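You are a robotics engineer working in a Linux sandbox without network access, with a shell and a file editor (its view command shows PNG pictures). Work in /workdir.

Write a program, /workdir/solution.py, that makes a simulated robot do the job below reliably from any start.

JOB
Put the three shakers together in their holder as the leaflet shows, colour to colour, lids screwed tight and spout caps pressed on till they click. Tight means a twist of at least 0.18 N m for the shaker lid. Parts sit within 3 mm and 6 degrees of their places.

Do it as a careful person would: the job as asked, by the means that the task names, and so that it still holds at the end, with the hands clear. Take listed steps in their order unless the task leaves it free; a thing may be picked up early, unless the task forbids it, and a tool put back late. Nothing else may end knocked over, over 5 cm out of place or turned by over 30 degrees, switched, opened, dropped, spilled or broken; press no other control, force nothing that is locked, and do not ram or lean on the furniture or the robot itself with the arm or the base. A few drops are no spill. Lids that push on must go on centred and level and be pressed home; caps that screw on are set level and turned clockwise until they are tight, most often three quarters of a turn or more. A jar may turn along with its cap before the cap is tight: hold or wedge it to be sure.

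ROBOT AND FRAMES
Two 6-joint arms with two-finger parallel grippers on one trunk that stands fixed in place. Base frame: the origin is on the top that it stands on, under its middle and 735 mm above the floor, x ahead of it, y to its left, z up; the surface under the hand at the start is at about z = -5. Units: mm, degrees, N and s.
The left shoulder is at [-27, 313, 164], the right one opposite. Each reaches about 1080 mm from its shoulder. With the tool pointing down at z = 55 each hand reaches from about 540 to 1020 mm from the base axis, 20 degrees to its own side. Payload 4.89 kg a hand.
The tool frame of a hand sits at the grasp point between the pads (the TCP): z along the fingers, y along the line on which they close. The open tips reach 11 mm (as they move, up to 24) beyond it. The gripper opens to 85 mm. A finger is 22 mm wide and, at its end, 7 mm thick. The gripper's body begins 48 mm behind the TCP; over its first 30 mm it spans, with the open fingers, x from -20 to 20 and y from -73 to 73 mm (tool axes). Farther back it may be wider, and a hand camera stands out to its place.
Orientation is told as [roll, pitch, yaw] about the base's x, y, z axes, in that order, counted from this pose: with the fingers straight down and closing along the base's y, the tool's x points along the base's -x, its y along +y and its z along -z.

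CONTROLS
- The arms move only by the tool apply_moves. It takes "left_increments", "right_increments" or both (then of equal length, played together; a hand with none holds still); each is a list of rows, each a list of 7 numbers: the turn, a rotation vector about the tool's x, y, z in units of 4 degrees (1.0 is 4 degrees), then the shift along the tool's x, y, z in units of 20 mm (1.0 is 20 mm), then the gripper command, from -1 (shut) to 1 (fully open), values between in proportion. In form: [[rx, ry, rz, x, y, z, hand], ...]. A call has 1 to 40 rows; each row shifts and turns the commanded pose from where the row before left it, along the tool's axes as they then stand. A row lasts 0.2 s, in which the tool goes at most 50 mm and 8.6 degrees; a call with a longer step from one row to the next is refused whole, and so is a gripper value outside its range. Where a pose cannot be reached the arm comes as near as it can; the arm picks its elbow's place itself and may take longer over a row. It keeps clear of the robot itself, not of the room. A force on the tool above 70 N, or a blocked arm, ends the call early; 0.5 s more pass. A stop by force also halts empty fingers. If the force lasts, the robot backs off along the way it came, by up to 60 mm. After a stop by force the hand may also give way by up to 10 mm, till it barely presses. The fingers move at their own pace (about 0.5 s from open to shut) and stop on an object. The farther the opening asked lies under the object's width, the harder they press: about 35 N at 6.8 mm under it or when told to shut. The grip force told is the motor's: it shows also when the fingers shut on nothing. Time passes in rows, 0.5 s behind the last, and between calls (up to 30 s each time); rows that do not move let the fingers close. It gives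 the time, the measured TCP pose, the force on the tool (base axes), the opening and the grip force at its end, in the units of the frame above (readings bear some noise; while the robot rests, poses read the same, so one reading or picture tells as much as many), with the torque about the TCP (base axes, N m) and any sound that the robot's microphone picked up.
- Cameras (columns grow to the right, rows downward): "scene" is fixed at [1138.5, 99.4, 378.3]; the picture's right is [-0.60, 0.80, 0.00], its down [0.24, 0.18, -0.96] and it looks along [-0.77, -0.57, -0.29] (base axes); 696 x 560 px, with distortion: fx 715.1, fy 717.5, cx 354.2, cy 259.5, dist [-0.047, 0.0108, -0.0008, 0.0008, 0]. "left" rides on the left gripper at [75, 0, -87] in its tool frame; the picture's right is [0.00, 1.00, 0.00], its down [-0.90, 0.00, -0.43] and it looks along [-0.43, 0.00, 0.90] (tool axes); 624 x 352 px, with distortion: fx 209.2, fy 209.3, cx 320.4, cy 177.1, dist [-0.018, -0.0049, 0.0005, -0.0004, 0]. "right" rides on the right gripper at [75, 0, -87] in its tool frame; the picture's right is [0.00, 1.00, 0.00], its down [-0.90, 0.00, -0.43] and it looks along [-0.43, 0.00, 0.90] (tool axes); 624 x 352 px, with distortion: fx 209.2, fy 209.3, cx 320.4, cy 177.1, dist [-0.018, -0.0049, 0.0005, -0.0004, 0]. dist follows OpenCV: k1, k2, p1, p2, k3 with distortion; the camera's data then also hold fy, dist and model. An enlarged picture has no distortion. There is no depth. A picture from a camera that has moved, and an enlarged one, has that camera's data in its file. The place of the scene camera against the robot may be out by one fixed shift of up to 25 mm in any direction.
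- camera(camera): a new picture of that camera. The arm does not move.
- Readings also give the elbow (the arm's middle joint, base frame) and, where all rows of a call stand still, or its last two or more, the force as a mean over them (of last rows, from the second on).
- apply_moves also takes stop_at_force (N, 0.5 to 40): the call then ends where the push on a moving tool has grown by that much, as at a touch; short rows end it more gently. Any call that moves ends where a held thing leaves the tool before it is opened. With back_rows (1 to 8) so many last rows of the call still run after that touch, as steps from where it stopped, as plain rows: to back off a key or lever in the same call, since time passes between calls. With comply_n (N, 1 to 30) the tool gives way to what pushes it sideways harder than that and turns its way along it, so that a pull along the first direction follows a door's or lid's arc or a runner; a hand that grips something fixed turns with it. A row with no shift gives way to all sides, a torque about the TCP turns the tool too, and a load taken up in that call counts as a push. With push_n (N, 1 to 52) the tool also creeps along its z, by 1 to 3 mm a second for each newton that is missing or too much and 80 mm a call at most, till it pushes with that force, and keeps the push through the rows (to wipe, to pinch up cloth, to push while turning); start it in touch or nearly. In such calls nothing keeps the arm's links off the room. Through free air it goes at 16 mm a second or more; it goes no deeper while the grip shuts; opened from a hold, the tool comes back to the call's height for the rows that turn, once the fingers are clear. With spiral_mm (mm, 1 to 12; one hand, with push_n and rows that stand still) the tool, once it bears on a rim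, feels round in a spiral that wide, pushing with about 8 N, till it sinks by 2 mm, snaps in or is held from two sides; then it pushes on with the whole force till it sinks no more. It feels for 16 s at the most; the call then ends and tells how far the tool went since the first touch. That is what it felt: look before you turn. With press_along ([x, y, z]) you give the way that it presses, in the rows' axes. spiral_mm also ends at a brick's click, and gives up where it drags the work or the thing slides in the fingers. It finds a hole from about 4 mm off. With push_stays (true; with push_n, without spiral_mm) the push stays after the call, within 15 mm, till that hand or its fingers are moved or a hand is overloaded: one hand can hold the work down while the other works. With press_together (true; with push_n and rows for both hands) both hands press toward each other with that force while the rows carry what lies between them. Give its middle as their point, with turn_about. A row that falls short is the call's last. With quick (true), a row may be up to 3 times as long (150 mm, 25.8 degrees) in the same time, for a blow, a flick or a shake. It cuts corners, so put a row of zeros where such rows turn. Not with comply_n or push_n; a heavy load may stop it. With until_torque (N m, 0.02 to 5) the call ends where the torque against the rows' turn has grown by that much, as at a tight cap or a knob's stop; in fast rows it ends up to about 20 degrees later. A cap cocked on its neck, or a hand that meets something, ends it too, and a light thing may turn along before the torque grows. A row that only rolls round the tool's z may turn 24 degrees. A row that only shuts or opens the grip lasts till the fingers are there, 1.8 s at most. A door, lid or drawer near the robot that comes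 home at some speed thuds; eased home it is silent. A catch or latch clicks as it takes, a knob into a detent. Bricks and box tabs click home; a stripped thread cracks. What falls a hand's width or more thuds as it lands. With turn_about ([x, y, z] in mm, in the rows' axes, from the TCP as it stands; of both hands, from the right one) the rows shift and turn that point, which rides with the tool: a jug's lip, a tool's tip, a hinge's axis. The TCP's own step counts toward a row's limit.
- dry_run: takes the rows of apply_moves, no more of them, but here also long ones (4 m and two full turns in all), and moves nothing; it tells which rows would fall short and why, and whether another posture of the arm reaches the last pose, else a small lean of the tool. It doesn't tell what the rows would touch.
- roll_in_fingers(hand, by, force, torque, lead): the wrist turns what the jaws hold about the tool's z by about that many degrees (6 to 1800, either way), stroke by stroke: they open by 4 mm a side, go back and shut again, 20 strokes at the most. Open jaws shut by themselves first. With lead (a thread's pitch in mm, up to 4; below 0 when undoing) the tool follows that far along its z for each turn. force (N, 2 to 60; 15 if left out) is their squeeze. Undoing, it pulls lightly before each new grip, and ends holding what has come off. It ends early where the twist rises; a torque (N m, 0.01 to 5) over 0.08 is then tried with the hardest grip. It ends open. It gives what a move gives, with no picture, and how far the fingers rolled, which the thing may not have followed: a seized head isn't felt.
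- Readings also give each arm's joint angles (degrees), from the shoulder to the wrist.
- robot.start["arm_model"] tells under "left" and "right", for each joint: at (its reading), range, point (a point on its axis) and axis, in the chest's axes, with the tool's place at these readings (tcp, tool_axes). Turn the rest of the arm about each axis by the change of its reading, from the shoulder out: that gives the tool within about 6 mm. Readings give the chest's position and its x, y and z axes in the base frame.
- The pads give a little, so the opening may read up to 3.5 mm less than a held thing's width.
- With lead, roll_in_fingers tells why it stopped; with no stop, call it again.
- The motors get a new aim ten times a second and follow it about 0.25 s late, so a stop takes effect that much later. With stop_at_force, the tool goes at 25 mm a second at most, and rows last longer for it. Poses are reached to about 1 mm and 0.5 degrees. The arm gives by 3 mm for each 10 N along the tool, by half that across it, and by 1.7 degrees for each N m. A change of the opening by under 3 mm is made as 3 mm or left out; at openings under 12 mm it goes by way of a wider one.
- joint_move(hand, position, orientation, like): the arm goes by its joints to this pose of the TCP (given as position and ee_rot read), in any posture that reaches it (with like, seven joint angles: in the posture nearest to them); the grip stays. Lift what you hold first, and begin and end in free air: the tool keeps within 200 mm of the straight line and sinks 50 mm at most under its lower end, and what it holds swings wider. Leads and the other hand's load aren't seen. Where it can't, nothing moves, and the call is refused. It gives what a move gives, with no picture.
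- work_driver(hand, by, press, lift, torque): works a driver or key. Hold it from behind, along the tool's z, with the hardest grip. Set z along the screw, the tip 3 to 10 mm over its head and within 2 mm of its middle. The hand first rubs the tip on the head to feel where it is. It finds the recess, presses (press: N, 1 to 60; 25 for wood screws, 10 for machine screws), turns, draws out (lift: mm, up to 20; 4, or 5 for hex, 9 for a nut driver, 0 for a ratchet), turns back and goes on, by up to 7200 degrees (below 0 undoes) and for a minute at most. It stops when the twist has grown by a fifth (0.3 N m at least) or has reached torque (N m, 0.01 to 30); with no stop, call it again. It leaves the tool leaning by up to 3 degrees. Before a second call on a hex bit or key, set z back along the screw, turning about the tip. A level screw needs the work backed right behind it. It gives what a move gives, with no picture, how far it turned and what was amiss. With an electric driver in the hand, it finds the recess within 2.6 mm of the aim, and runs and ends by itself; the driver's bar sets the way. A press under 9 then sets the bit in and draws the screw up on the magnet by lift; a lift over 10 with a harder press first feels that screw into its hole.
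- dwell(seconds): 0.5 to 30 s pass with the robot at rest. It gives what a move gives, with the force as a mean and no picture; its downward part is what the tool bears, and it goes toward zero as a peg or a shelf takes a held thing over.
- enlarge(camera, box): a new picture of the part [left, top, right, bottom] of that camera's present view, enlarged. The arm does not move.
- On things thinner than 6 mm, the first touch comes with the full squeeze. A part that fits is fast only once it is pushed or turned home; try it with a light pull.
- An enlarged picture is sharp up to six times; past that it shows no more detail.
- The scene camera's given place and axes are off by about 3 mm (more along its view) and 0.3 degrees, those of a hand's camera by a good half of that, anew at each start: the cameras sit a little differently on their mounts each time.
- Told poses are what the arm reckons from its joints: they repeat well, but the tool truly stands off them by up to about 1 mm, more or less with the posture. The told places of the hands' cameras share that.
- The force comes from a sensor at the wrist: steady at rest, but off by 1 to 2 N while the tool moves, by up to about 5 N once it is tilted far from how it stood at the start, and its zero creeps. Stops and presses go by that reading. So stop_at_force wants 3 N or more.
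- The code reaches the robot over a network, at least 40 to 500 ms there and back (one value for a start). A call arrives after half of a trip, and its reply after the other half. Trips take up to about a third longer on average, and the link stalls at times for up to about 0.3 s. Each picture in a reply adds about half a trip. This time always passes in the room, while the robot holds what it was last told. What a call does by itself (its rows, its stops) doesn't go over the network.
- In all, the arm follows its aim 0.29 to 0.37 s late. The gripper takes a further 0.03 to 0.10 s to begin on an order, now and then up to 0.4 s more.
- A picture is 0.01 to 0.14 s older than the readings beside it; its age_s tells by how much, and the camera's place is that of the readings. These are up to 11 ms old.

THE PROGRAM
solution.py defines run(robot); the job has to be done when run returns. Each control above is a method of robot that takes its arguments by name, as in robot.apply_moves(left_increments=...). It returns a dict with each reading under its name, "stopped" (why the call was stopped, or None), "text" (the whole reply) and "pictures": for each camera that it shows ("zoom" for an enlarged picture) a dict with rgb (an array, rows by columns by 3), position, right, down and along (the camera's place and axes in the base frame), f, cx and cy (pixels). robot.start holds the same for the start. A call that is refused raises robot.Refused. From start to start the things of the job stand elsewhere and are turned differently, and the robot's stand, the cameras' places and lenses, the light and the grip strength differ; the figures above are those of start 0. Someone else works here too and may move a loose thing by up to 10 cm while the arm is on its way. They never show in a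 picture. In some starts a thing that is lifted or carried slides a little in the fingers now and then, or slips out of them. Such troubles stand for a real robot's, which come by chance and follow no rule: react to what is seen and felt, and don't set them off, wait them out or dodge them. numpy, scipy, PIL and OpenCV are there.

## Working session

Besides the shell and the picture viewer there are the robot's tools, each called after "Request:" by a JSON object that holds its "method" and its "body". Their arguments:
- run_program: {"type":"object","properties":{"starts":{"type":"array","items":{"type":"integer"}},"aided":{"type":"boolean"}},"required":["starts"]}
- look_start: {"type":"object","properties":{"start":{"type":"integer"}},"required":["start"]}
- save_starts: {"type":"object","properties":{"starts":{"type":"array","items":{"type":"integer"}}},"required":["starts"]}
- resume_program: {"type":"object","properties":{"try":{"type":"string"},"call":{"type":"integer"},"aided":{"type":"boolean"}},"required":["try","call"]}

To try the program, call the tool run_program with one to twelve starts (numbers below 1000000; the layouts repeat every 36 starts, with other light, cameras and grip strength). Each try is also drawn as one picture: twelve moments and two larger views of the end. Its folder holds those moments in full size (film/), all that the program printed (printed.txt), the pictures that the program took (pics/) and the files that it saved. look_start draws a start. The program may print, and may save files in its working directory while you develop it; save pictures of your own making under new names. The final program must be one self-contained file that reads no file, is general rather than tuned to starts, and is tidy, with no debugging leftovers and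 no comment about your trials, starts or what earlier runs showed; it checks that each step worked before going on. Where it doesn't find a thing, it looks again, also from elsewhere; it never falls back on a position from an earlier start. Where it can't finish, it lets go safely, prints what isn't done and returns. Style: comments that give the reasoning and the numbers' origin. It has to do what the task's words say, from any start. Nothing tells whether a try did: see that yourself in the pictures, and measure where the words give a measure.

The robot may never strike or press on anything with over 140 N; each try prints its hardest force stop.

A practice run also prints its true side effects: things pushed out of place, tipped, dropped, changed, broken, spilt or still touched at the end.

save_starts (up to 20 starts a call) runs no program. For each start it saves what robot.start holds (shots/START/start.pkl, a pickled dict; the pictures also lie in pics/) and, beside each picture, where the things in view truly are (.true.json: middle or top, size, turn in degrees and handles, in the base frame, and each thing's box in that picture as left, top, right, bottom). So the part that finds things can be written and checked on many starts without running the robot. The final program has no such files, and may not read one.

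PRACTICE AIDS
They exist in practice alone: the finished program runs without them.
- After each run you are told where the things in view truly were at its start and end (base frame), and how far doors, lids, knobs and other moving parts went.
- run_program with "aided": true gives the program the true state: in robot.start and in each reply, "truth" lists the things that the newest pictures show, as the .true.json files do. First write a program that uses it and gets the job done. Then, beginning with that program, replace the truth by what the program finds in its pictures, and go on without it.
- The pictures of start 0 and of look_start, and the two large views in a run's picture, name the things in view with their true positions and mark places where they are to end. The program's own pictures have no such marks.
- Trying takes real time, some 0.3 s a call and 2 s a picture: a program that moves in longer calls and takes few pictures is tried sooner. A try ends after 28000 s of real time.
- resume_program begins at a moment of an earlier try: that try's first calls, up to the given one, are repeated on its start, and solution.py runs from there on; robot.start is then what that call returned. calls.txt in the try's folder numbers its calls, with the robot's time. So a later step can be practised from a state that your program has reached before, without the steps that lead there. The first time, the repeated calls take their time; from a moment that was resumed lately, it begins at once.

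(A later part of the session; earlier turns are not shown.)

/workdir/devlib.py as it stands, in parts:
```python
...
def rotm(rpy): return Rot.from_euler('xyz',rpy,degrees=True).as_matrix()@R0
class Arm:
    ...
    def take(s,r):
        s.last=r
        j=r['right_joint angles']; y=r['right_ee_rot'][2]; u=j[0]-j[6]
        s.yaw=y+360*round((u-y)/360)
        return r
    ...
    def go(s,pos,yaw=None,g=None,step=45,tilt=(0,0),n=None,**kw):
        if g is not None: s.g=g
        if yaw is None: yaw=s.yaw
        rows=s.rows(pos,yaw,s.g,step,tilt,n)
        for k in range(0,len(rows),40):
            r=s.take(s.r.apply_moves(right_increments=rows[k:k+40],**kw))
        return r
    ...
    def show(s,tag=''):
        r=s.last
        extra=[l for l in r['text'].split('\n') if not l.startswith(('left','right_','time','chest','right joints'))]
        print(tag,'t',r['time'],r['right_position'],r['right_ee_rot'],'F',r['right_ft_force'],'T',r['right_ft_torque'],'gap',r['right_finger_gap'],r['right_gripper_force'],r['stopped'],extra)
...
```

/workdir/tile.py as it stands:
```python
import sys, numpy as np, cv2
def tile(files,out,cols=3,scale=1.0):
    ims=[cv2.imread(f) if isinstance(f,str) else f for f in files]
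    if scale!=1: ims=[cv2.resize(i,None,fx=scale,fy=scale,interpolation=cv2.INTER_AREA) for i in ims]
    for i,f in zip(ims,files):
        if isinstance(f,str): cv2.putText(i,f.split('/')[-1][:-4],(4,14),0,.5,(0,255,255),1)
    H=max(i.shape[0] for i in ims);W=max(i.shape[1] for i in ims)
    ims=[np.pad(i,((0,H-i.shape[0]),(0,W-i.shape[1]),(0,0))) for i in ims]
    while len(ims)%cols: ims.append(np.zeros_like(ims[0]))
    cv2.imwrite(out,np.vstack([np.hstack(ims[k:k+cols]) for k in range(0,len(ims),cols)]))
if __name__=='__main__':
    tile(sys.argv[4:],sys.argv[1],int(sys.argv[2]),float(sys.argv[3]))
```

View /workdir/view/a.png

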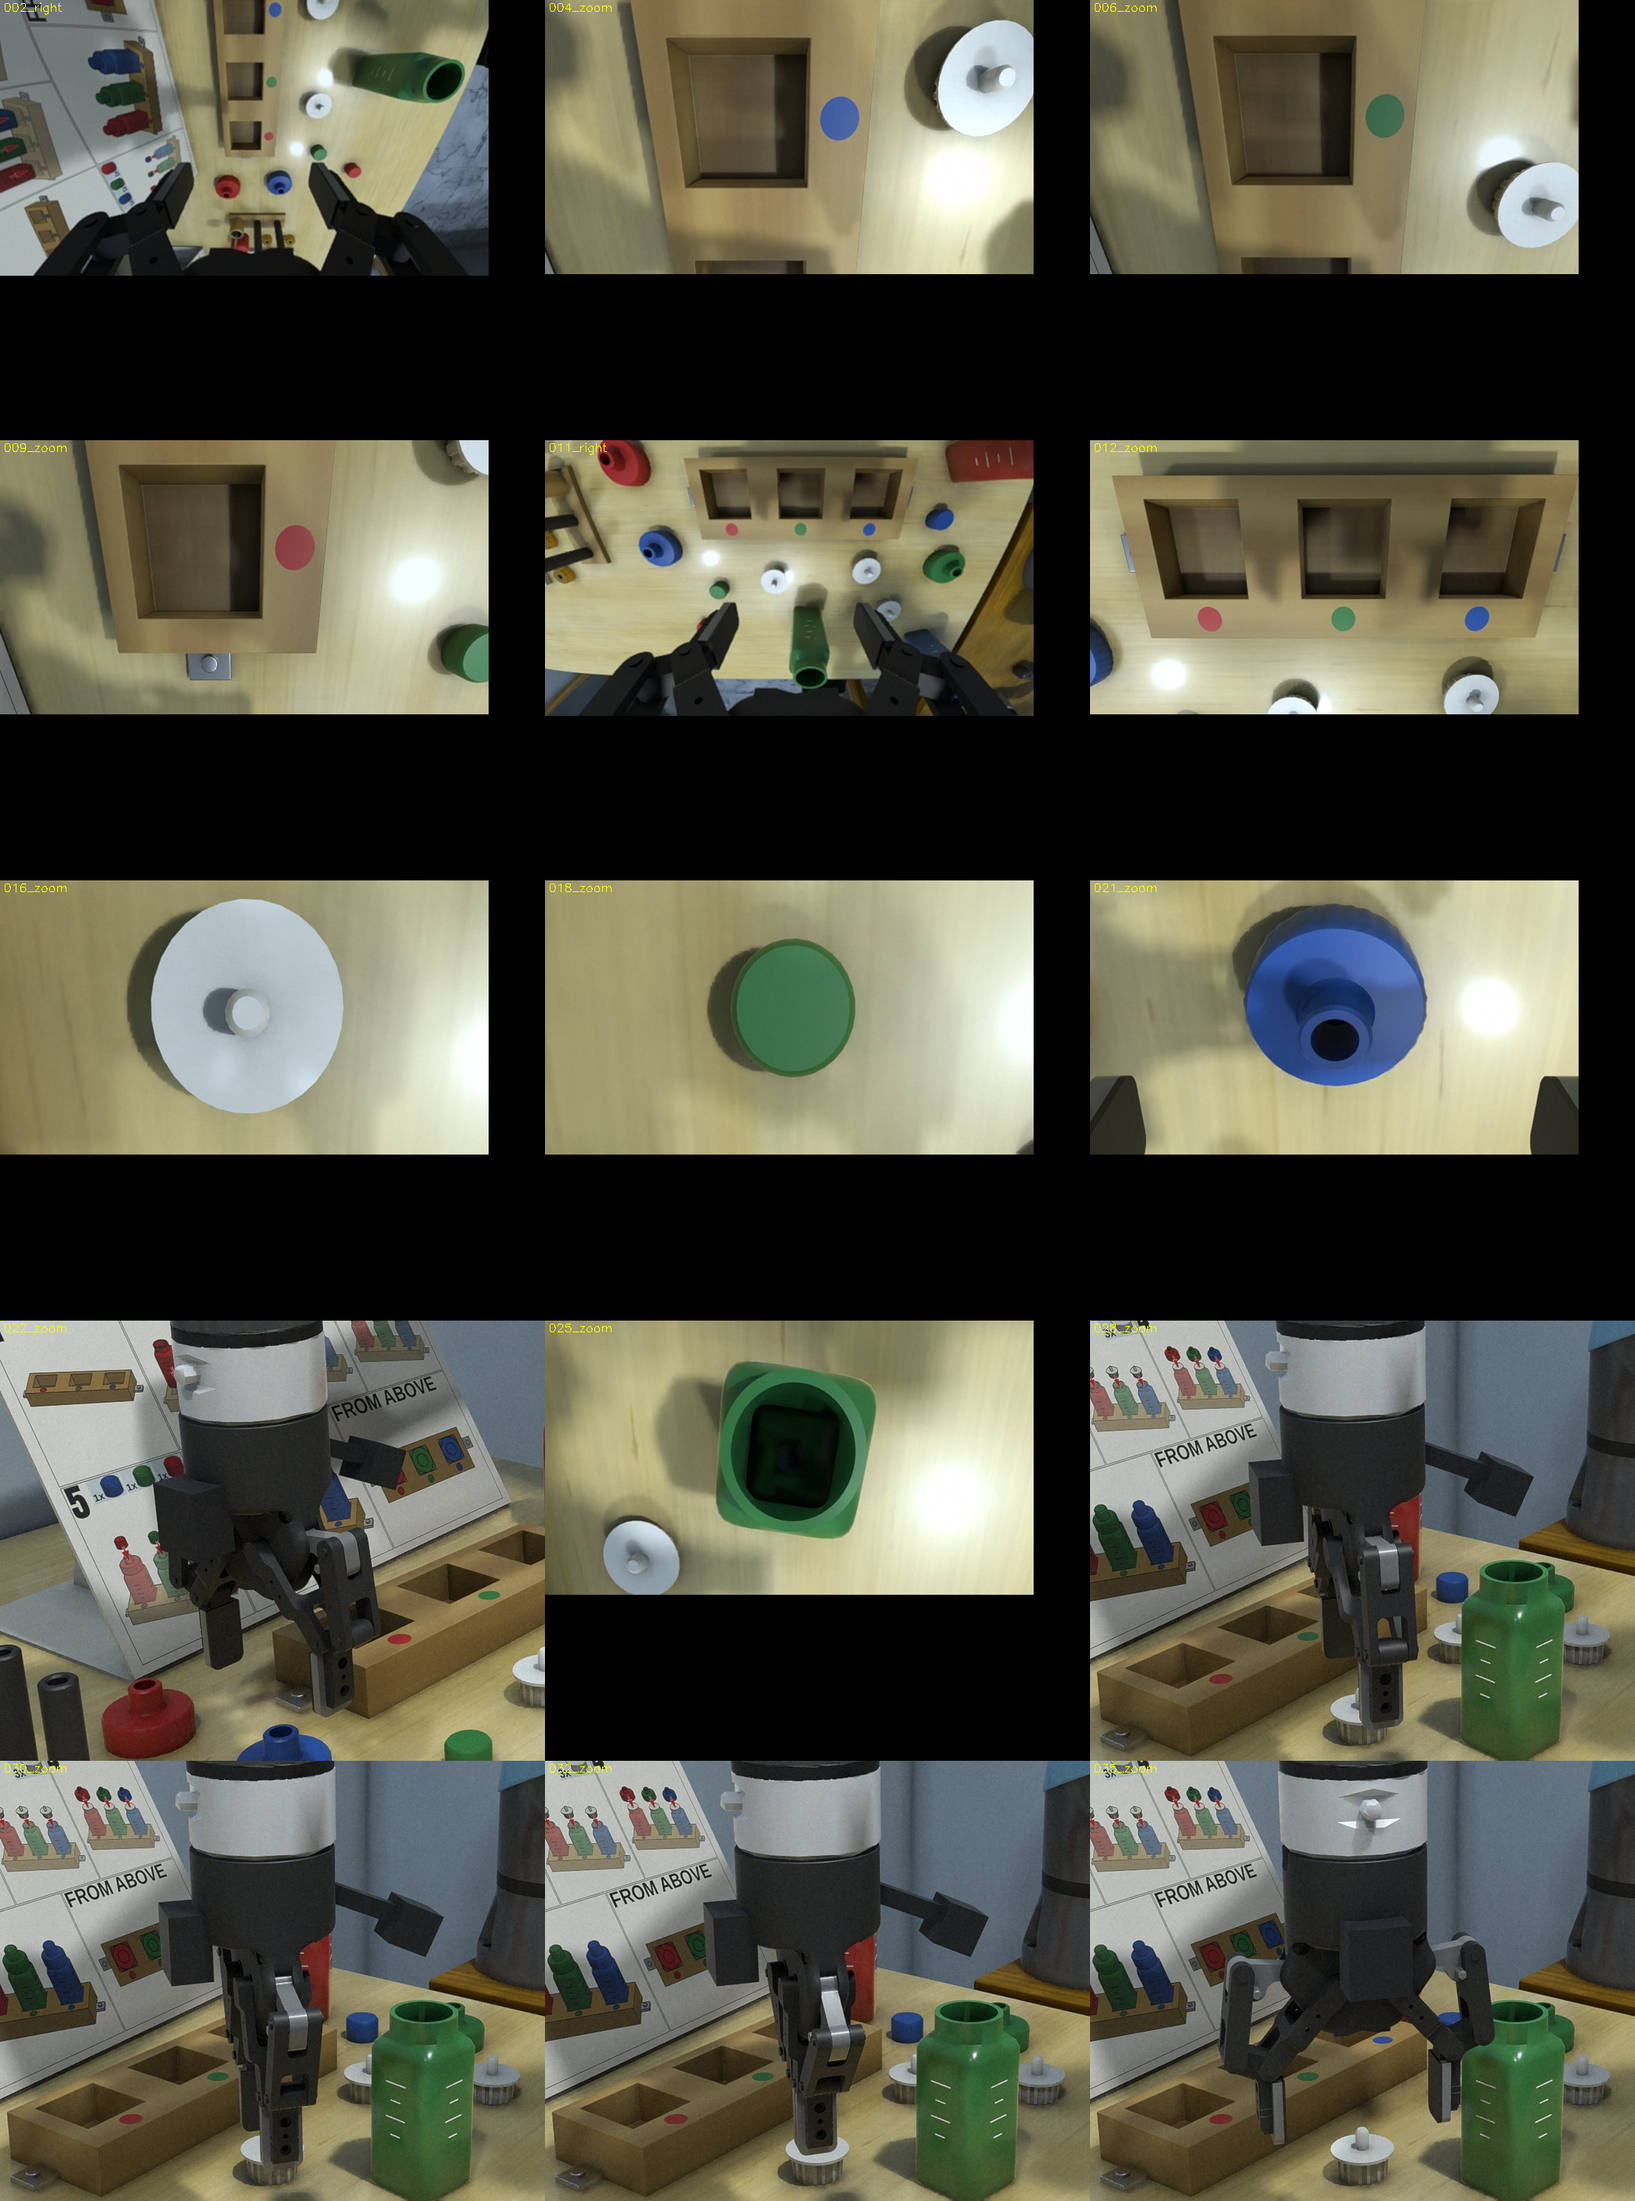

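```bash
cd /workdir; cat > devcam.py <<'E'
import numpy as np, cv2, json
def load(path):
    j=json.load(open(path+'.json')); d={k:(np.array(v) if isinstance(v,list) else v) for k,v in j.items()}
    d['rgb']=cv2.imread(path+'.png')[...,::-1].copy(); return d
def proj(P,X):
    q=(np.asarray(X,float)-P['position'])@np.array([P['right'],P['down'],P['along']]).T
    x,y=q[...,0]/q[...,2],q[...,1]/q[...,2]
    if 'dist' in P:
        k1,k2,p1,p2,k3=P['dist']; r2=x*x+y*y; s=1+r2*(k1+r2*(k2+r2*k3))
        x,y=x*s+2*p1*x*y+p2*(r2+2*x*x),y*s+p1*(r2+2*y*y)+2*p2*x*y
    return np.stack([P['cx']+P['f']*x,P['cy']+P.get('fy',P['f'])*y],-1)
def rect(P,o,ax,ay,w,h,s,grid=10):
    u,v=np.meshgrid(np.arange(-w*s,w*s+1)/s,np.arange(-h*s,h*s+1)/s)
    X=np.array(o,float)+u[...,None]*np.array(ax,float)+v[...,None]*np.array(ay,float)
    uv=proj(P,X).astype(np.float32)
    im=cv2.remap(P['rgb'][...,::-1].copy(),uv[...,0],uv[...,1],cv2.INTER_LINEAR)
    if grid:
        ov=im.copy()
        for k in range(-200,201,grid):
            c=(0,0,255) if k==0 else (255,255,255)
            cv2.line(ov,(int((w+k)*s),0),(int((w+k)*s),9999),c,1);cv2.line(ov,(0,int((h+k)*s)),(9999,int((h+k)*s)),c,1)
        im=cv2.addWeighted(im,.7,ov,.3,0)
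    return im
def ray(P,uv):
    d=P['right']*(uv[0]-P['cx'])/P['f']+P['down']*(uv[1]-P['cy'])/P.get('fy',P['f'])+P['along']; return d/np.linalg.norm(d)
def tri(obs):
    A=np.zeros((3,3));b=np.zeros(3)
    for P,uv in obs:
        d=ray(P,uv);M=np.eye(3)-np.outer(d,d);A+=M;b+=M@P['position']
    return np.linalg.solve(A,b)
E
cat > t.py <<'E'
from devcam import *
from tile import tile
L=lambda n:load(f'runs/005_start0/pics/{n:03d}_zoom')
def dot(P,c):
    im=P['rgb'].astype(float); o=[k for k in range(3) if k!=c]
    m=(im[...,c]-im[...,o].max(-1)>(50 if c==0 else 15)).astype(np.uint8)
    if c==0: m&=(im[...,1]-im[...,2]<10)
    n,l,st,ce=cv2.connectedComponentsWithStats(m)
    ok=[k for k in range(1,n) if st[k,4]>300 and st[k,0]>0 and st[k,0]+st[k,2]<624]
    k=max(ok,key=lambda k:st[k,4]); return ce[k]
for c,n in ((2,4),(1,6),(0,9)):
    print(tri([(L(n),dot(L(n),c)),(L(12),dot(L(12),c))]))
S=lambda n:load(f'runs/004_start0/pics/{n:03d}_zoom')
def side(P,c,w,h,s):
    d=np.array(c)-P['position']; d[2]=0; d/=np.linalg.norm(d)
    return rect(P,c,[d[1],-d[0],0],[0,0,-1],w,h,s)
ims=[rect(L(6),[520,-480,25],[1,0,0],[0,-1,0],50,50,6),rect(L(25),[503,-293,115],[1,0,0],[0,-1,0],37,37,8),rect(L(16),[555,-377,16],[1,0,0],[0,-1,0],30,30,10),
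rect(L(21),[727,-429,30],[1,0,0],[0,-1,0],30,30,10),side(L(28),[650,-300,160],100,100,3),side(L(35),[650,-300,160],100,100,3)]
tile(ims,'view/a.png',3)
E
python3 t.py
```

```text
[ 425.02455463 -459.40421244   27.96977933]
[ 511.93843551 -449.99066299  -36.70289282]
[ 601.71766899 -460.59392731   36.29822287]
```

View /workdir/view/a.png

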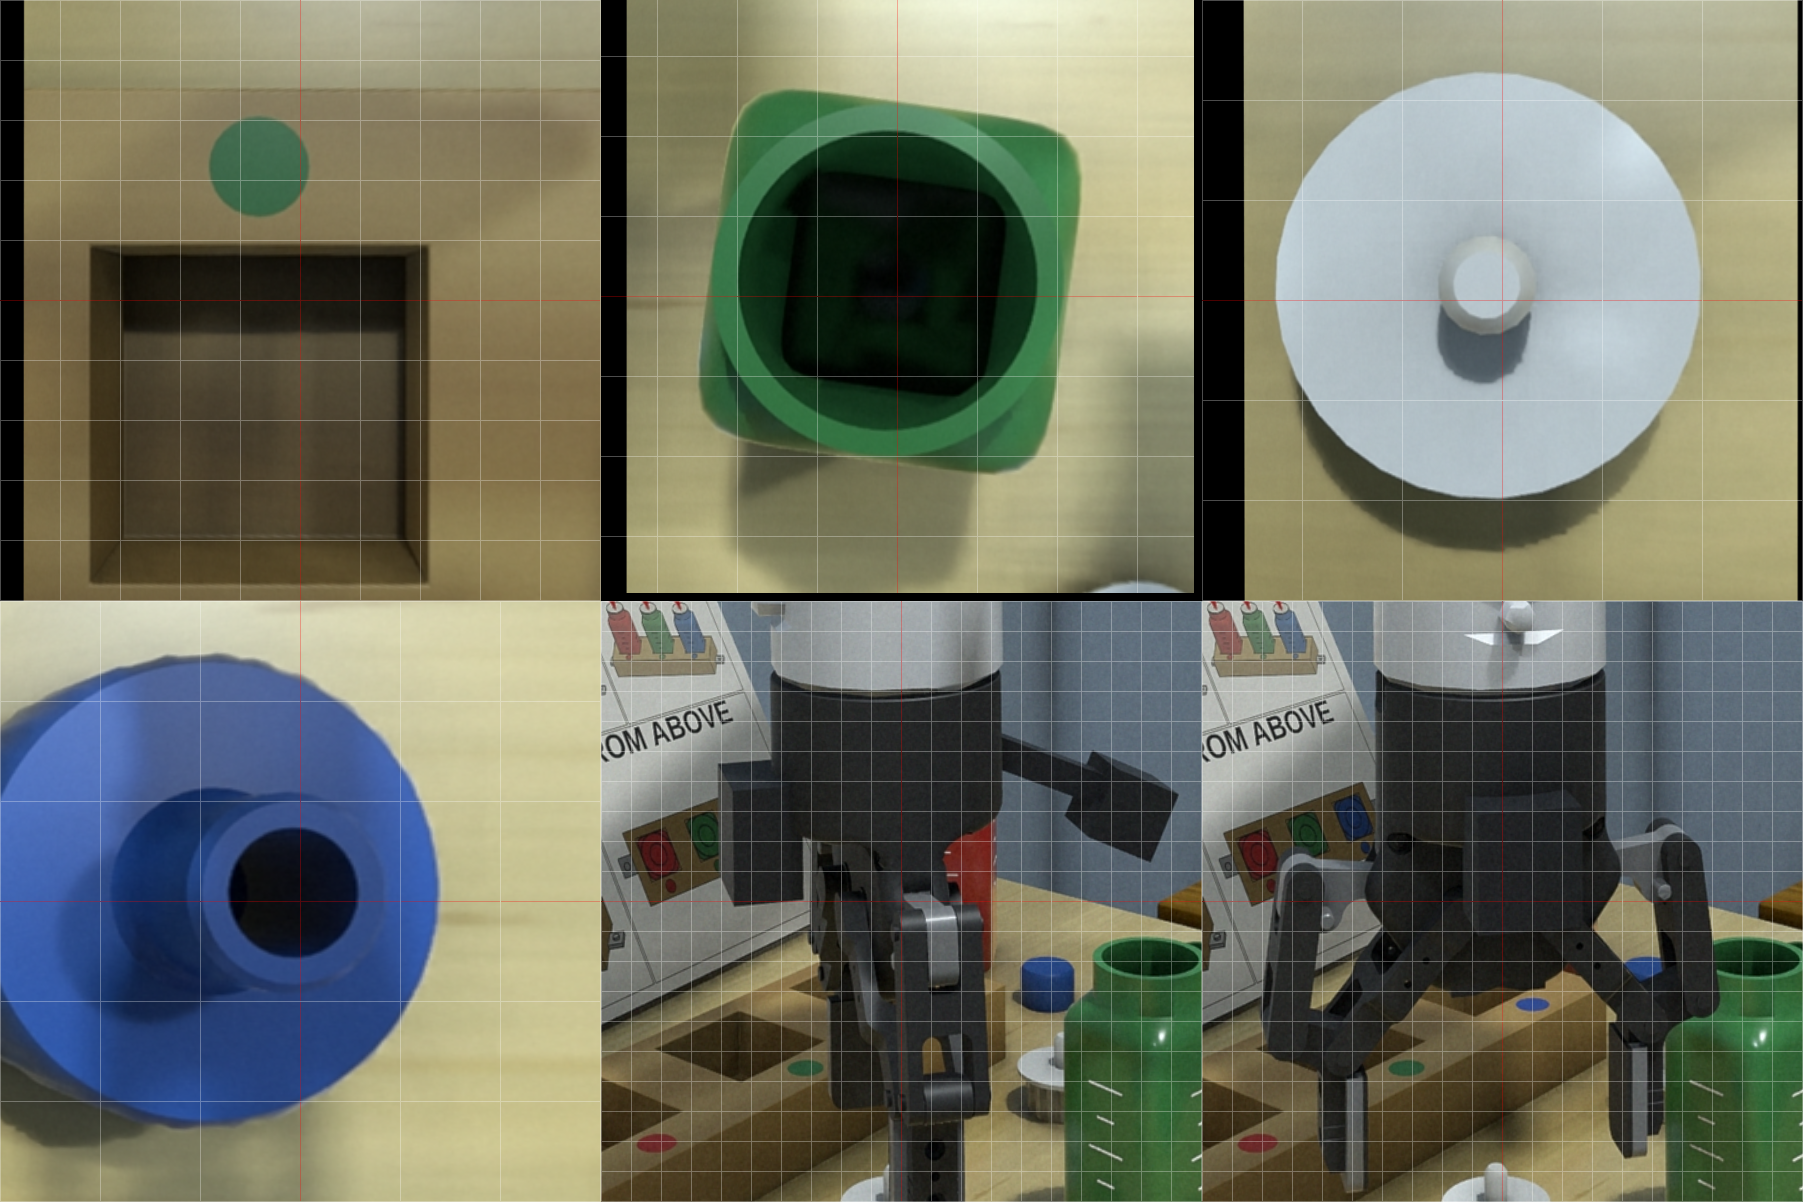

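```bash
cd /workdir; cat > t.py <<'E'
import json,numpy as np
T=json.load(open('truth.json'))
rows=[]
for s in T:
    for t in T[s]:
        if t['name'].split()[0] in('shaker','spout','mixing'):
            c=np.array(t['centre']); rows.append((round(np.hypot(c[0]-60,c[1]+420)),s,t['name'],t['centre'][:2],round(np.hypot(c[0]-60,c[1]-420))))
rows.sort()
for r in rows[:40]+rows[-5:]: print(*r,end=' | ')
print()
# nearest neighbour gaps, and distance to leaflet front edge
nn=[];lf=[]
for s in T:
    P=[t for t in T[s] if t['name'].split()[0] in('shaker','spout','mixing')]
    for i,a in enumerate(P):
        for b in T[s]:
            if b is a: continue
            if b['name']=='leaflet':
                y=np.radians(b['yaw']);d=np.array(a['centre'][:2])-b['centre'][:2]
                u=d@[np.cos(y),np.sin(y)];v=-d@[-np.sin(y),np.cos(y)]
                lf.append((round(np.hypot(max(0,abs(u)-210),max(0,abs(v)-96.5))),s,a['name'],round(u),round(v-96.5)))
            else: nn.append((round(np.linalg.norm(np.array(a['centre'][:2])-b['centre'][:2])),a['name'],b['name'],s))
from collections import defaultdict
m=defaultdict(list)
for d,a,b,s in nn:
    if a<=b or b[0] in 'wp': m[a,b].append((d,s))
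for k in m: print(k,sorted(m[k])[:4])
print(sorted(lf)[:25])
E
python3 t.py
cat > exp.py <<'E'
def run(robot):
    a=Arm(robot)
    a.go([500,-420,300])
    for az in (40,0,-30,-60):
        u=np.array([np.cos(np.radians(az)),np.sin(np.radians(az)),0]); B=np.array([60,-420,0.])
        for z in (10,100,200,300):
            out=[]
            for dy in (-180,-135,-90,-45,0,45,90):
                yaw=az+dy
                r1=a.rows(B+u*330+[0,0,z],yaw,1,n=4)
                Rz=rotm([0,0,yaw]); st=Rz.T@(-u*10)/20
                r=robot.dry_run(right_increments=r1+[[0,0,0,*map(float,st),1]]*20)
                t=r['text']
                import re
                m=re.search(r'short: row (\d+)',t)
                w=re.search(r'\(row \d+: ([^;]*)',t)
                out.append(f"{330-10*(int(m.group(1))-5)}{w.group(1)[-4:]}" if m else 'ok')
            print(az,z,out)
E
cat devlib.py exp.py > solution.py
```

```text
148 19 shaker lid [205.0, -449.0] 881 | 149 4 shaker bottle [193.0, -488.0] 918 | 160 25 shaker lid [210.0, -363.0] 797 | 168 5 shaker bottle [227.0, -402.0] 839 | 169 24 mixing cage [229.0, -411.0] 848 | 186 32 mixing cage [236.0, -480.0] 917 | 187 29 shaker bottle [228.0, -503.0] 938 | 189 28 mixing cage [225.0, -512.0] 946 | 195 1 shaker lid [254.0, -441.0] 883 | 198 8 shaker lid [256.0, -445.0] 887 | 201 26 spout cap [260.0, -444.0] 887 | 203 7 shaker lid [188.0, -577.0] 1005 | 213 21 spout cap [273.0, -407.0] 854 | 213 28 shaker lid [251.0, -326.0] 770 | 213 9 shaker bottle [255.0, -505.0] 945 | 216 7 shaker bottle [269.0, -367.0] 814 | 221 34 spout cap [280.0, -399.0] 848 | 223 32 shaker lid [282.0, -399.0] 849 | 225 0 shaker lid [284.0, -400.0] 850 | 225 12 mixing cage [277.0, -479.0] 925 | 231 29 shaker lid [291.0, -424.0] 875 | 232 19 shaker bottle [244.0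, -561.0] 998 | 234 12 shaker bottle [284.0, -353.0] 805 | 235 1 spout cap [286.0, -354.0] 806 | 235 21 shaker bottle [288.0, -478.0] 926 | 236 9 mixing cage [293.0, -380.0] 833 | 238 5 shaker bottle [234.0, -583.0] 1018 | 243 30 shaker lid [303.0, -408.0] 863 | 243 7 shaker bottle [271.0, -540.0] 983 | 247 29 mixing cage [239.0, -590.0] 1026 | 250 30 shaker bottle [294.0, -509.0] 958 | 251 4 spout cap [291.0, -321.0] 776 | 254 8 mixing cage [273.0, -559.0] 1002 | 255 10 shaker bottle [306.0, -487.0] 940 | 256 24 shaker lid [310.0, -473.0] 927 | 257 18 mixing cage [317.0, -409.0] 868 | 261 24 shaker bottle [266.0, -580.0] 1021 | 262 0 spout cap [317.0, -471.0] 927 | 262 23 shaker lid [290.0, -546.0] 993 | 263 4 shaker bottle [323.0, -406.0] 867 | 831 15 shaker bottle [871.0, -600.0] 1303 | 839 35 shaker lid [898.0, -371.0] 1152 | 845 27 shaker bottle [888.0, -589.0] 1305 | 863 13 shaker bottle [897.0, -630.0] 1343 | 893 6 shaker lid [951.0, -365.0] 1187 | 
('shaker bottle', 'shaker bottle') [(85, '2'), (85, '2'), (88, '33'), (88, '33')]
('shaker bottle', 'shaker lid') [(82, '6'), (87, '29'), (91, '7'), (94, '29')]
('shaker bottle', 'spout cap') [(73, '21'), (74, '6'), (75, '18'), (75, '20')]
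('shaker bottle', 'whisk') [(93, '19'), (115, '34'), (157, '32'), (185, '8')]
('shaker bottle', 'post sleeve') [(85, '34'), (100, '19'), (140, '32'), (140, '32')]
('mixing cage', 'shaker bottle') [(81, '33'), (85, '11'), (88, '18'), (88, '29')]
('mixing cage', 'mixing cage') [(71, '11'), (71, '11'), (74, '9'), (74, '9')]
('mixing cage', 'shaker lid') [(79, '20'), (81, '11'), (82, '17'), (82, '34')]
('mixing cage', 'spout cap') [(62, '31'), (63, '22'), (67, '18'), (70, '3')]
('mixing cage', 'whisk') [(89, '34'), (92, '32'), (226, '19'), (254, '19')]
('mixing cage', 'post sleeve') [(121, '34'), (130, '32'), (175, '32'), (198, '19')]
('shaker lid', 'spout cap') [(74, '3'), (75, '9'), (76, '33'), (77, '2')]
('shaker lid', 'shaker lid') [(86, '27'), (86, '27'), (89, '17'), (89, '17')]
('shaker lid', 'whisk') [(115, '0'), (150, '34'), (158, '0'), (175, '8')]
('shaker lid', 'post sleeve') [(126, '0'), (132, '0'), (134, '0'), (153, '32')]
('spout cap', 'spout cap') [(58, '12'), (58, '12'), (61, '2'), (61, '2')]
('spout cap', 'whisk') [(69, '8'), (115, '19'), (141, '8'), (263, '0')]
('spout cap', 'post sleeve') [(64, '8'), (77, '8'), (85, '19'), (97, '8')]
[(38, '22', 'spout cap', -28, 38), (42, '22', 'mixing cage', 67, 42), (45, '10', 'mixing cage', 118, 45), (49, '24', 'spout cap', -93, 49), (50, '12', 'spout cap', -110, 50), (51, '2', 'mixing cage', 154, 51), (53, '12', 'spout cap', -52, 53), (53, '15', 'mixing cage', -141, 53), (54, '16', 'shaker bottle', -206, 54), (54, '28', 'spout cap', 66, 54), (55, '16', 'spout cap', -71, 55), (55, '8', 'spout cap', -20, 55), (56, '14', 'shaker bottle', -172, 56), (56, '20', 'mixing cage', 139, 56), (57, '1', 'shaker bottle', 211, 57), (57, '10', 'shaker bottle', 207, 57), (57, '35', 'shaker bottle', -123, 57), (60, '11', 'shaker lid', -161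, 60), (60, '19', 'spout cap', 36, 60), (61, '27', 'mixing cage', 164, 61), (62, '30', 'mixing cage', 203, 62), (63, '9', 'shaker bottle', -177, 63), (64, '8', 'shaker lid', -274, -51), (65, '32', 'mixing cage', -273, 14), (65, '5', 'shaker bottle', -134, 65)]
```

Request:
{"method": "run_program", "body": {"starts": [0], "aided": true}}

```text
start 0: the program ran to its end; ended at 7 s after 113 calls; force stops 0; side effects: none; picture: runs/006_start0/film.png
truly, at the start (base frame, mm): shaker bottle middle [300.0, -550.0, 55.0], turned 122.0 degrees; mixing cage middle [360.0, -320.0, 12.0], turned -168.0 degrees; shaker bottle middle [503.0, -293.0, 55.0], turned 82.0 degrees; mixing cage middle [555.0, -377.0, 12.0], turned 172.0 degrees; shaker bottle middle [273.0, -235.0, 55.0], turned -76.0 degrees; mixing cage middle [412.0, -395.0, 12.0], turned -5.0 degrees; shaker lid middle [739.0, -541.0, 13.0], turned 70.0 degrees; spout cap middle [694.0, -277.0, 5.0], turned 10.0 degrees; shaker lid middle [284.0, -400.0, 13.0], turned 70.0 degrees; spout cap middle [651.0, -357.0, 5.0], turned 43.0 degrees; shaker lid middle [727.0, -429.0, 13.0], turned 167.0 degrees; spout cap middle [317.0, -471.0, 5.0], turned 137.0 degrees; leaflet middle [504.0, -717.0, 128.0], turned -176.0 degrees; whisk middle [853.0, -525.0, 59.0], turned -180.0 degrees; post sleeve middle [853.0, -475.0, 60.0], turned -180.0 degrees; post sleeve middle [853.0, -425.0, 60.0], turned -180.0 degrees
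truly, at the end (base frame, mm): shaker bottle middle [300.0, -550.0, 55.0], turned 122.0 degrees; mixing cage middle [360.0, -320.0, 12.0], turned -168.0 degrees; shaker bottle middle [503.0, -293.0, 55.0], turned 82.0 degrees; mixing cage middle [555.0, -377.0, 12.0], turned 172.0 degrees; shaker bottle middle [273.0, -235.0, 55.0], turned -76.0 degrees; mixing cage middle [412.0, -395.0, 12.0], turned -5.0 degrees; shaker lid middle [739.0, -541.0, 13.0], turned 70.0 degrees; spout cap middle [694.0, -277.0, 5.0], turned 10.0 degrees; shaker lid middle [284.0, -400.0, 13.0], turned 70.0 degrees; spout cap middle [651.0, -357.0, 5.0], turned 43.0 degrees; shaker lid middle [727.0, -429.0, 13.0], turned 167.0 degrees; spout cap middle [317.0, -471.0, 5.0], turned 137.0 degrees; leaflet middle [504.0, -717.0, 128.0], turned -176.0 degrees; post sleeve middle [853.0, -425.0, 60.0], turned -180.0 degrees; post sleeve middle [853.0, -475.0, 60.0], turned -180.0 degrees; whisk middle [853.0, -525.0, 59.0], turned -180.0 degrees
40 10 ['260body', '260body', '260body', '260body', '260body', '260body', '260body']
40 100 ['200body', '210body', '190body', '220body', '200body', '210body', '200body']
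40 200 ['190body', '190body', '180body', '170body', '190body', '190body', '180body']
40 300 ['140ture', '140ture', '140ture', '140ture', '140ture', '140ture', '140ture']
0 10 ['260body', '260body', '260body', '260body', '260body', '260body', '260body']
0 100 ['200body', '210body', '200body', '220body', '200body', '210body', '200body']
0 200 ['210body', '210body', '210body', '210body', '210body', '210body', '210body']
0 300 ['200body', '200body', '200body', '200body', '200body', '200body', '200body']
-30 10 ['260body', '260body', '260body', '260body', '260body', '260body', '260body']
-30 100 ['190body', '210body', '190body', '220body', '190body', '210body', '190body']
-30 200 ['190body', '190body', '190body', '190body', '190body', '190body', '190body']
-30 300 ['ok', 'ok', 'ok', '140ture', 'ok', '140ture', 'ok']
-60 10 ['260body', '260body', '260body', '260body', '260body', '260body', '260body']
-60 100 ['190body', '210body', '190body', '220body', '190body', '210body', '190body']
-60 200 ['180body', '190body', '180body', '180 arm', '180body', '190body', '180body']
-60 300 ['160 arm', '170 arm', '160 arm', '170 arm', '160 arm', '170 arm', '160 arm']
```

```bash
cd /workdir; cat > exp.py <<'E'
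import re
def rows_to(p0,Rc,p1,R1,n,g=1):
    rv=Rot.from_matrix(Rc.T@R1).as_rotvec(); out=[]; pc=p0; Rs=Rc
    for k in range(1,n+1):
        Rn=Rs@Rot.from_rotvec(rv*k/n).as_matrix(); pn=p0+(p1-p0)*k/n
        out.append([*map(float,Rot.from_matrix(Rc.T@Rn).as_rotvec(degrees=True)/4),*map(float,Rc.T@(pn-pc)/20),g]); pc,Rc=pn,Rn
    return out
def run(robot):
    a=Arm(robot)
    a.go([420,-420,250],-90)
    B=np.array([60,-420,0.])
    for r0,z in ((148,18),(148,90),(186,20),(220,20),(250,20)):
        az=-11; u=np.array([np.cos(np.radians(az)),np.sin(np.radians(az)),0]); P=B+u*r0+[0,0,z]
        for side in (0,180):
            line=[]
            for d in (-90,-60,-30,0,30,60):
                v=np.array([np.cos(np.radians(az+d)),np.sin(np.radians(az+d)),0]); ax=np.cross([0,0,1],v)
                best='--'
                for t in (10,15,20,25,30,35,40,45,50):
                    yaw=az+d-side
                    R=Rot.from_rotvec(ax*t,degrees=True).as_matrix()@rotm([0,0,yaw])
                    p1=P+u*120+[0,0,60]
                    rows=rows_to(a.p,a.R,p1,R,4)+rows_to(p1,R,P,R,4)
                    tx=robot.dry_run(right_increments=rows)['text']
                    if 'every row' in tx: best=t;break
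                line.append((d,best))
            print(r0,z,side,line)
    a.go([600,-300,450],0)
    print(a.last['right_joint angles'])
    lp=np.array(a.last['left_position']);lR=rotm(a.last['left_ee_rot'])
    for P in ([205,-449,18],[193,-488,90],[210,-363,18],[236,-480,20],[225,-512,20]):
        P=np.array(P,float)
        for t in (0,15,30):
            R=Rot.from_euler('x',-t,degrees=True).as_matrix()@rotm([0,0,-90])
            p1=P+[100,50,100]
            print(P,t,robot.dry_run(left_increments=rows_to(lp,lR,p1,R,4)+rows_to(p1,R,P,R,4))['text'][:110])
E
cat devlib.py exp.py > solution.py
```

```text
(no output)
```

Request:
{"method": "run_program", "body": {"starts": [0], "aided": true}}

```text
start 0: the program ran to its end; ended at 21 s after 300 calls; force stops 0; side effects: none; picture: runs/007_start0/film.png
truly, at the start (base frame, mm): shaker bottle middle [300.0, -550.0, 55.0], turned 122.0 degrees; mixing cage middle [360.0, -320.0, 12.0], turned -168.0 degrees; shaker bottle middle [503.0, -293.0, 55.0], turned 82.0 degrees; mixing cage middle [555.0, -377.0, 12.0], turned 172.0 degrees; shaker bottle middle [273.0, -235.0, 55.0], turned -76.0 degrees; mixing cage middle [412.0, -395.0, 12.0], turned -5.0 degrees; shaker lid middle [739.0, -541.0, 13.0], turned 70.0 degrees; spout cap middle [694.0, -277.0, 5.0], turned 10.0 degrees; shaker lid middle [284.0, -400.0, 13.0], turned 70.0 degrees; spout cap middle [651.0, -357.0, 5.0], turned 43.0 degrees; shaker lid middle [727.0, -429.0, 13.0], turned 167.0 degrees; spout cap middle [317.0, -471.0, 5.0], turned 137.0 degrees; leaflet middle [504.0, -717.0, 128.0], turned -176.0 degrees; whisk middle [853.0, -525.0, 59.0], turned -180.0 degrees; post sleeve middle [853.0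, -475.0, 60.0], turned -180.0 degrees; post sleeve middle [853.0, -425.0, 60.0], turned -180.0 degrees
truly, at the end (base frame, mm): shaker bottle middle [300.0, -550.0, 55.0], turned 122.0 degrees; mixing cage middle [360.0, -320.0, 12.0], turned -168.0 degrees; shaker bottle middle [503.0, -293.0, 55.0], turned 82.0 degrees; mixing cage middle [555.0, -377.0, 12.0], turned 172.0 degrees; shaker bottle middle [273.0, -235.0, 55.0], turned -76.0 degrees; mixing cage middle [412.0, -395.0, 12.0], turned -5.0 degrees; shaker lid middle [739.0, -541.0, 13.0], turned 70.0 degrees; spout cap middle [694.0, -277.0, 5.0], turned 10.0 degrees; shaker lid middle [284.0, -400.0, 13.0], turned 70.0 degrees; spout cap middle [651.0, -357.0, 5.0], turned 43.0 degrees; shaker lid middle [727.0, -429.0, 13.0], turned 167.0 degrees; spout cap middle [317.0, -471.0, 5.0], turned 137.0 degrees
148 18 0 [(-90, '--'), (-60, '--'), (-30, 35), (0, 25), (30, 30), (60, 40)]
148 18 180 [(-90, '--'), (-60, '--'), (-30, '--'), (0, 25), (30, 30), (60, 40)]
148 90 0 [(-90, '--'), (-60, 45), (-30, 30), (0, 25), (30, 25), (60, 25)]
148 90 180 [(-90, '--'), (-60, '--'), (-30, '--'), (0, 25), (30, 25), (60, 25)]
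186 20 0 [(-90, '--'), (-60, 35), (-30, 20), (0, 15), (30, 20), (60, 30)]
186 20 180 [(-90, 50), (-60, '--'), (-30, '--'), (0, 15), (30, 20), (60, 30)]
220 20 0 [(-90, 20), (-60, 10), (-30, 10), (0, 10), (30, 10), (60, 15)]
220 20 180 [(-90, 20), (-60, '--'), (-30, '--'), (0, 10), (30, 10), (60, 15)]
250 20 0 [(-90, 10), (-60, 10), (-30, 10), (0, 10), (30, 10), (60, 10)]
250 20 180 [(-90, 10), (-60, '--'), (-30, '--'), (0, 10), (30, 10), (60, 10)]
[-1.3, 8.5, 0.0, 65.4, 73.5, 90.3, -1.3]
[ 205. -449.   18.] 0 left hand would fall short: row 8 (row 8: the arm would meet the robot's body; short by 36.0 mm and 0.0 degree
[ 205. -449.   18.] 15 left hand would fall short: row 8 (row 8: the arm would meet the other arm; short by 40.0 mm and 0.0 degrees; 
[ 205. -449.   18.] 30 left hand would fall short: row 7, 8 (row 7: the arm would meet the robot's body; short by 4.0 mm and 0.0 degr
[ 193. -488.   90.] 0 left hand would fall short: row 4, 5, 6, 7, 8 (row 4: joint 3 at its end (1 is at the shoulder); short by 9.0 
[ 193. -488.   90.] 15 left hand would fall short: row 8 (row 8: the arm would meet the other arm; short by 27.0 mm and 0.0 degrees; 
[ 193. -488.   90.] 30 left hand would fall short: row 8 (row 8: the arm would meet the other arm; short by 33.0 mm and 0.0 degrees; 
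[ 210. -363.   18.] 0 left hand would fall short: row 8 (row 8: the arm would meet the other arm; short by 8.0 mm and 0.0 degrees; n
[ 210. -363.   18.] 15 left hand would fall short: row 8 (row 8: the arm would meet the robot's body; short by 6.0 mm and 0.0 degrees
[ 210. -363.   18.] 30 every row is in reach
[ 236. -480.   20.] 0 left hand would fall short: row 7, 8 (row 7: the arm would meet the robot's body; short by 12.0 mm and 0.0 deg
[ 236. -480.   20.] 15 every row is in reach
[ 236. -480.   20.] 30 every row is in reach
[ 225. -512.   20.] 0 left hand would fall short: row 4, 5, 6, 7, 8 (row 4: joint 3 at its end (1 is at the shoulder); short by 26.0
[ 225. -512.   20.] 15 left hand would fall short: row 8 (row 8: the arm would meet the robot's body; short by 27.0 mm and 0.0 degree
[ 225. -512.   20.] 30 every row is in reach
```

```bash
cd /workdir; head -12 $(ls -d runs/* | tail -1)/printed.txt
```

```text
148 18 0 [(-90, '--'), (-60, '--'), (-30, 35), (0, 25), (30, 30), (60, 40)]
148 18 180 [(-90, '--'), (-60, '--'), (-30, '--'), (0, 25), (30, 30), (60, 40)]
148 90 0 [(-90, '--'), (-60, 45), (-30, 30), (0, 25), (30, 25), (60, 25)]
148 90 180 [(-90, '--'), (-60, '--'), (-30, '--'), (0, 25), (30, 25), (60, 25)]
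186 20 0 [(-90, '--'), (-60, 35), (-30, 20), (0, 15), (30, 20), (60, 30)]
186 20 180 [(-90, 50), (-60, '--'), (-30, '--'), (0, 15), (30, 20), (60, 30)]
220 20 0 [(-90, 20), (-60, 10), (-30, 10), (0, 10), (30, 10), (60, 15)]
220 20 180 [(-90, 20), (-60, '--'), (-30, '--'), (0, 10), (30, 10), (60, 15)]
250 20 0 [(-90, 10), (-60, 10), (-30, 10), (0, 10), (30, 10), (60, 10)]
250 20 180 [(-90, 10), (-60, '--'), (-30, '--'), (0, 10), (30, 10), (60, 10)]
[-1.3, 8.5, 0.0, 65.4, 73.5, 90.3, -1.3]
[ 205. -449.   18.] 0 left hand would fall short: row 8 (row 8: the arm would meet the robot's body; short by 36.0 mm and 0.0 degree
```

```bash
cd /workdir; cat > exp.py <<'E'
def run(robot):
    a=Arm(robot)
    lp=np.array(a.last['left_position']);lR=rotm(a.last['left_ee_rot'])
    d=lR.T@(np.array([lp[0],220,380])-lp)/20/8
    a.take(robot.apply_moves(left_increments=[[0,0,0,*map(float,d),1]]*8))
    a.go([a.p[0],a.p[1],340])
    for p,yaw in (((360,-590),0),((360,-280),0),((600,-280),0),((820,-300),0),((790,-600),0),((590,-620),0)):
        a.go([*p,330],yaw); a.show(); robot.camera(camera='right')
    print('.'*1500)
E
cat devlib.py exp.py > solution.py
```

```text
(no output)
```

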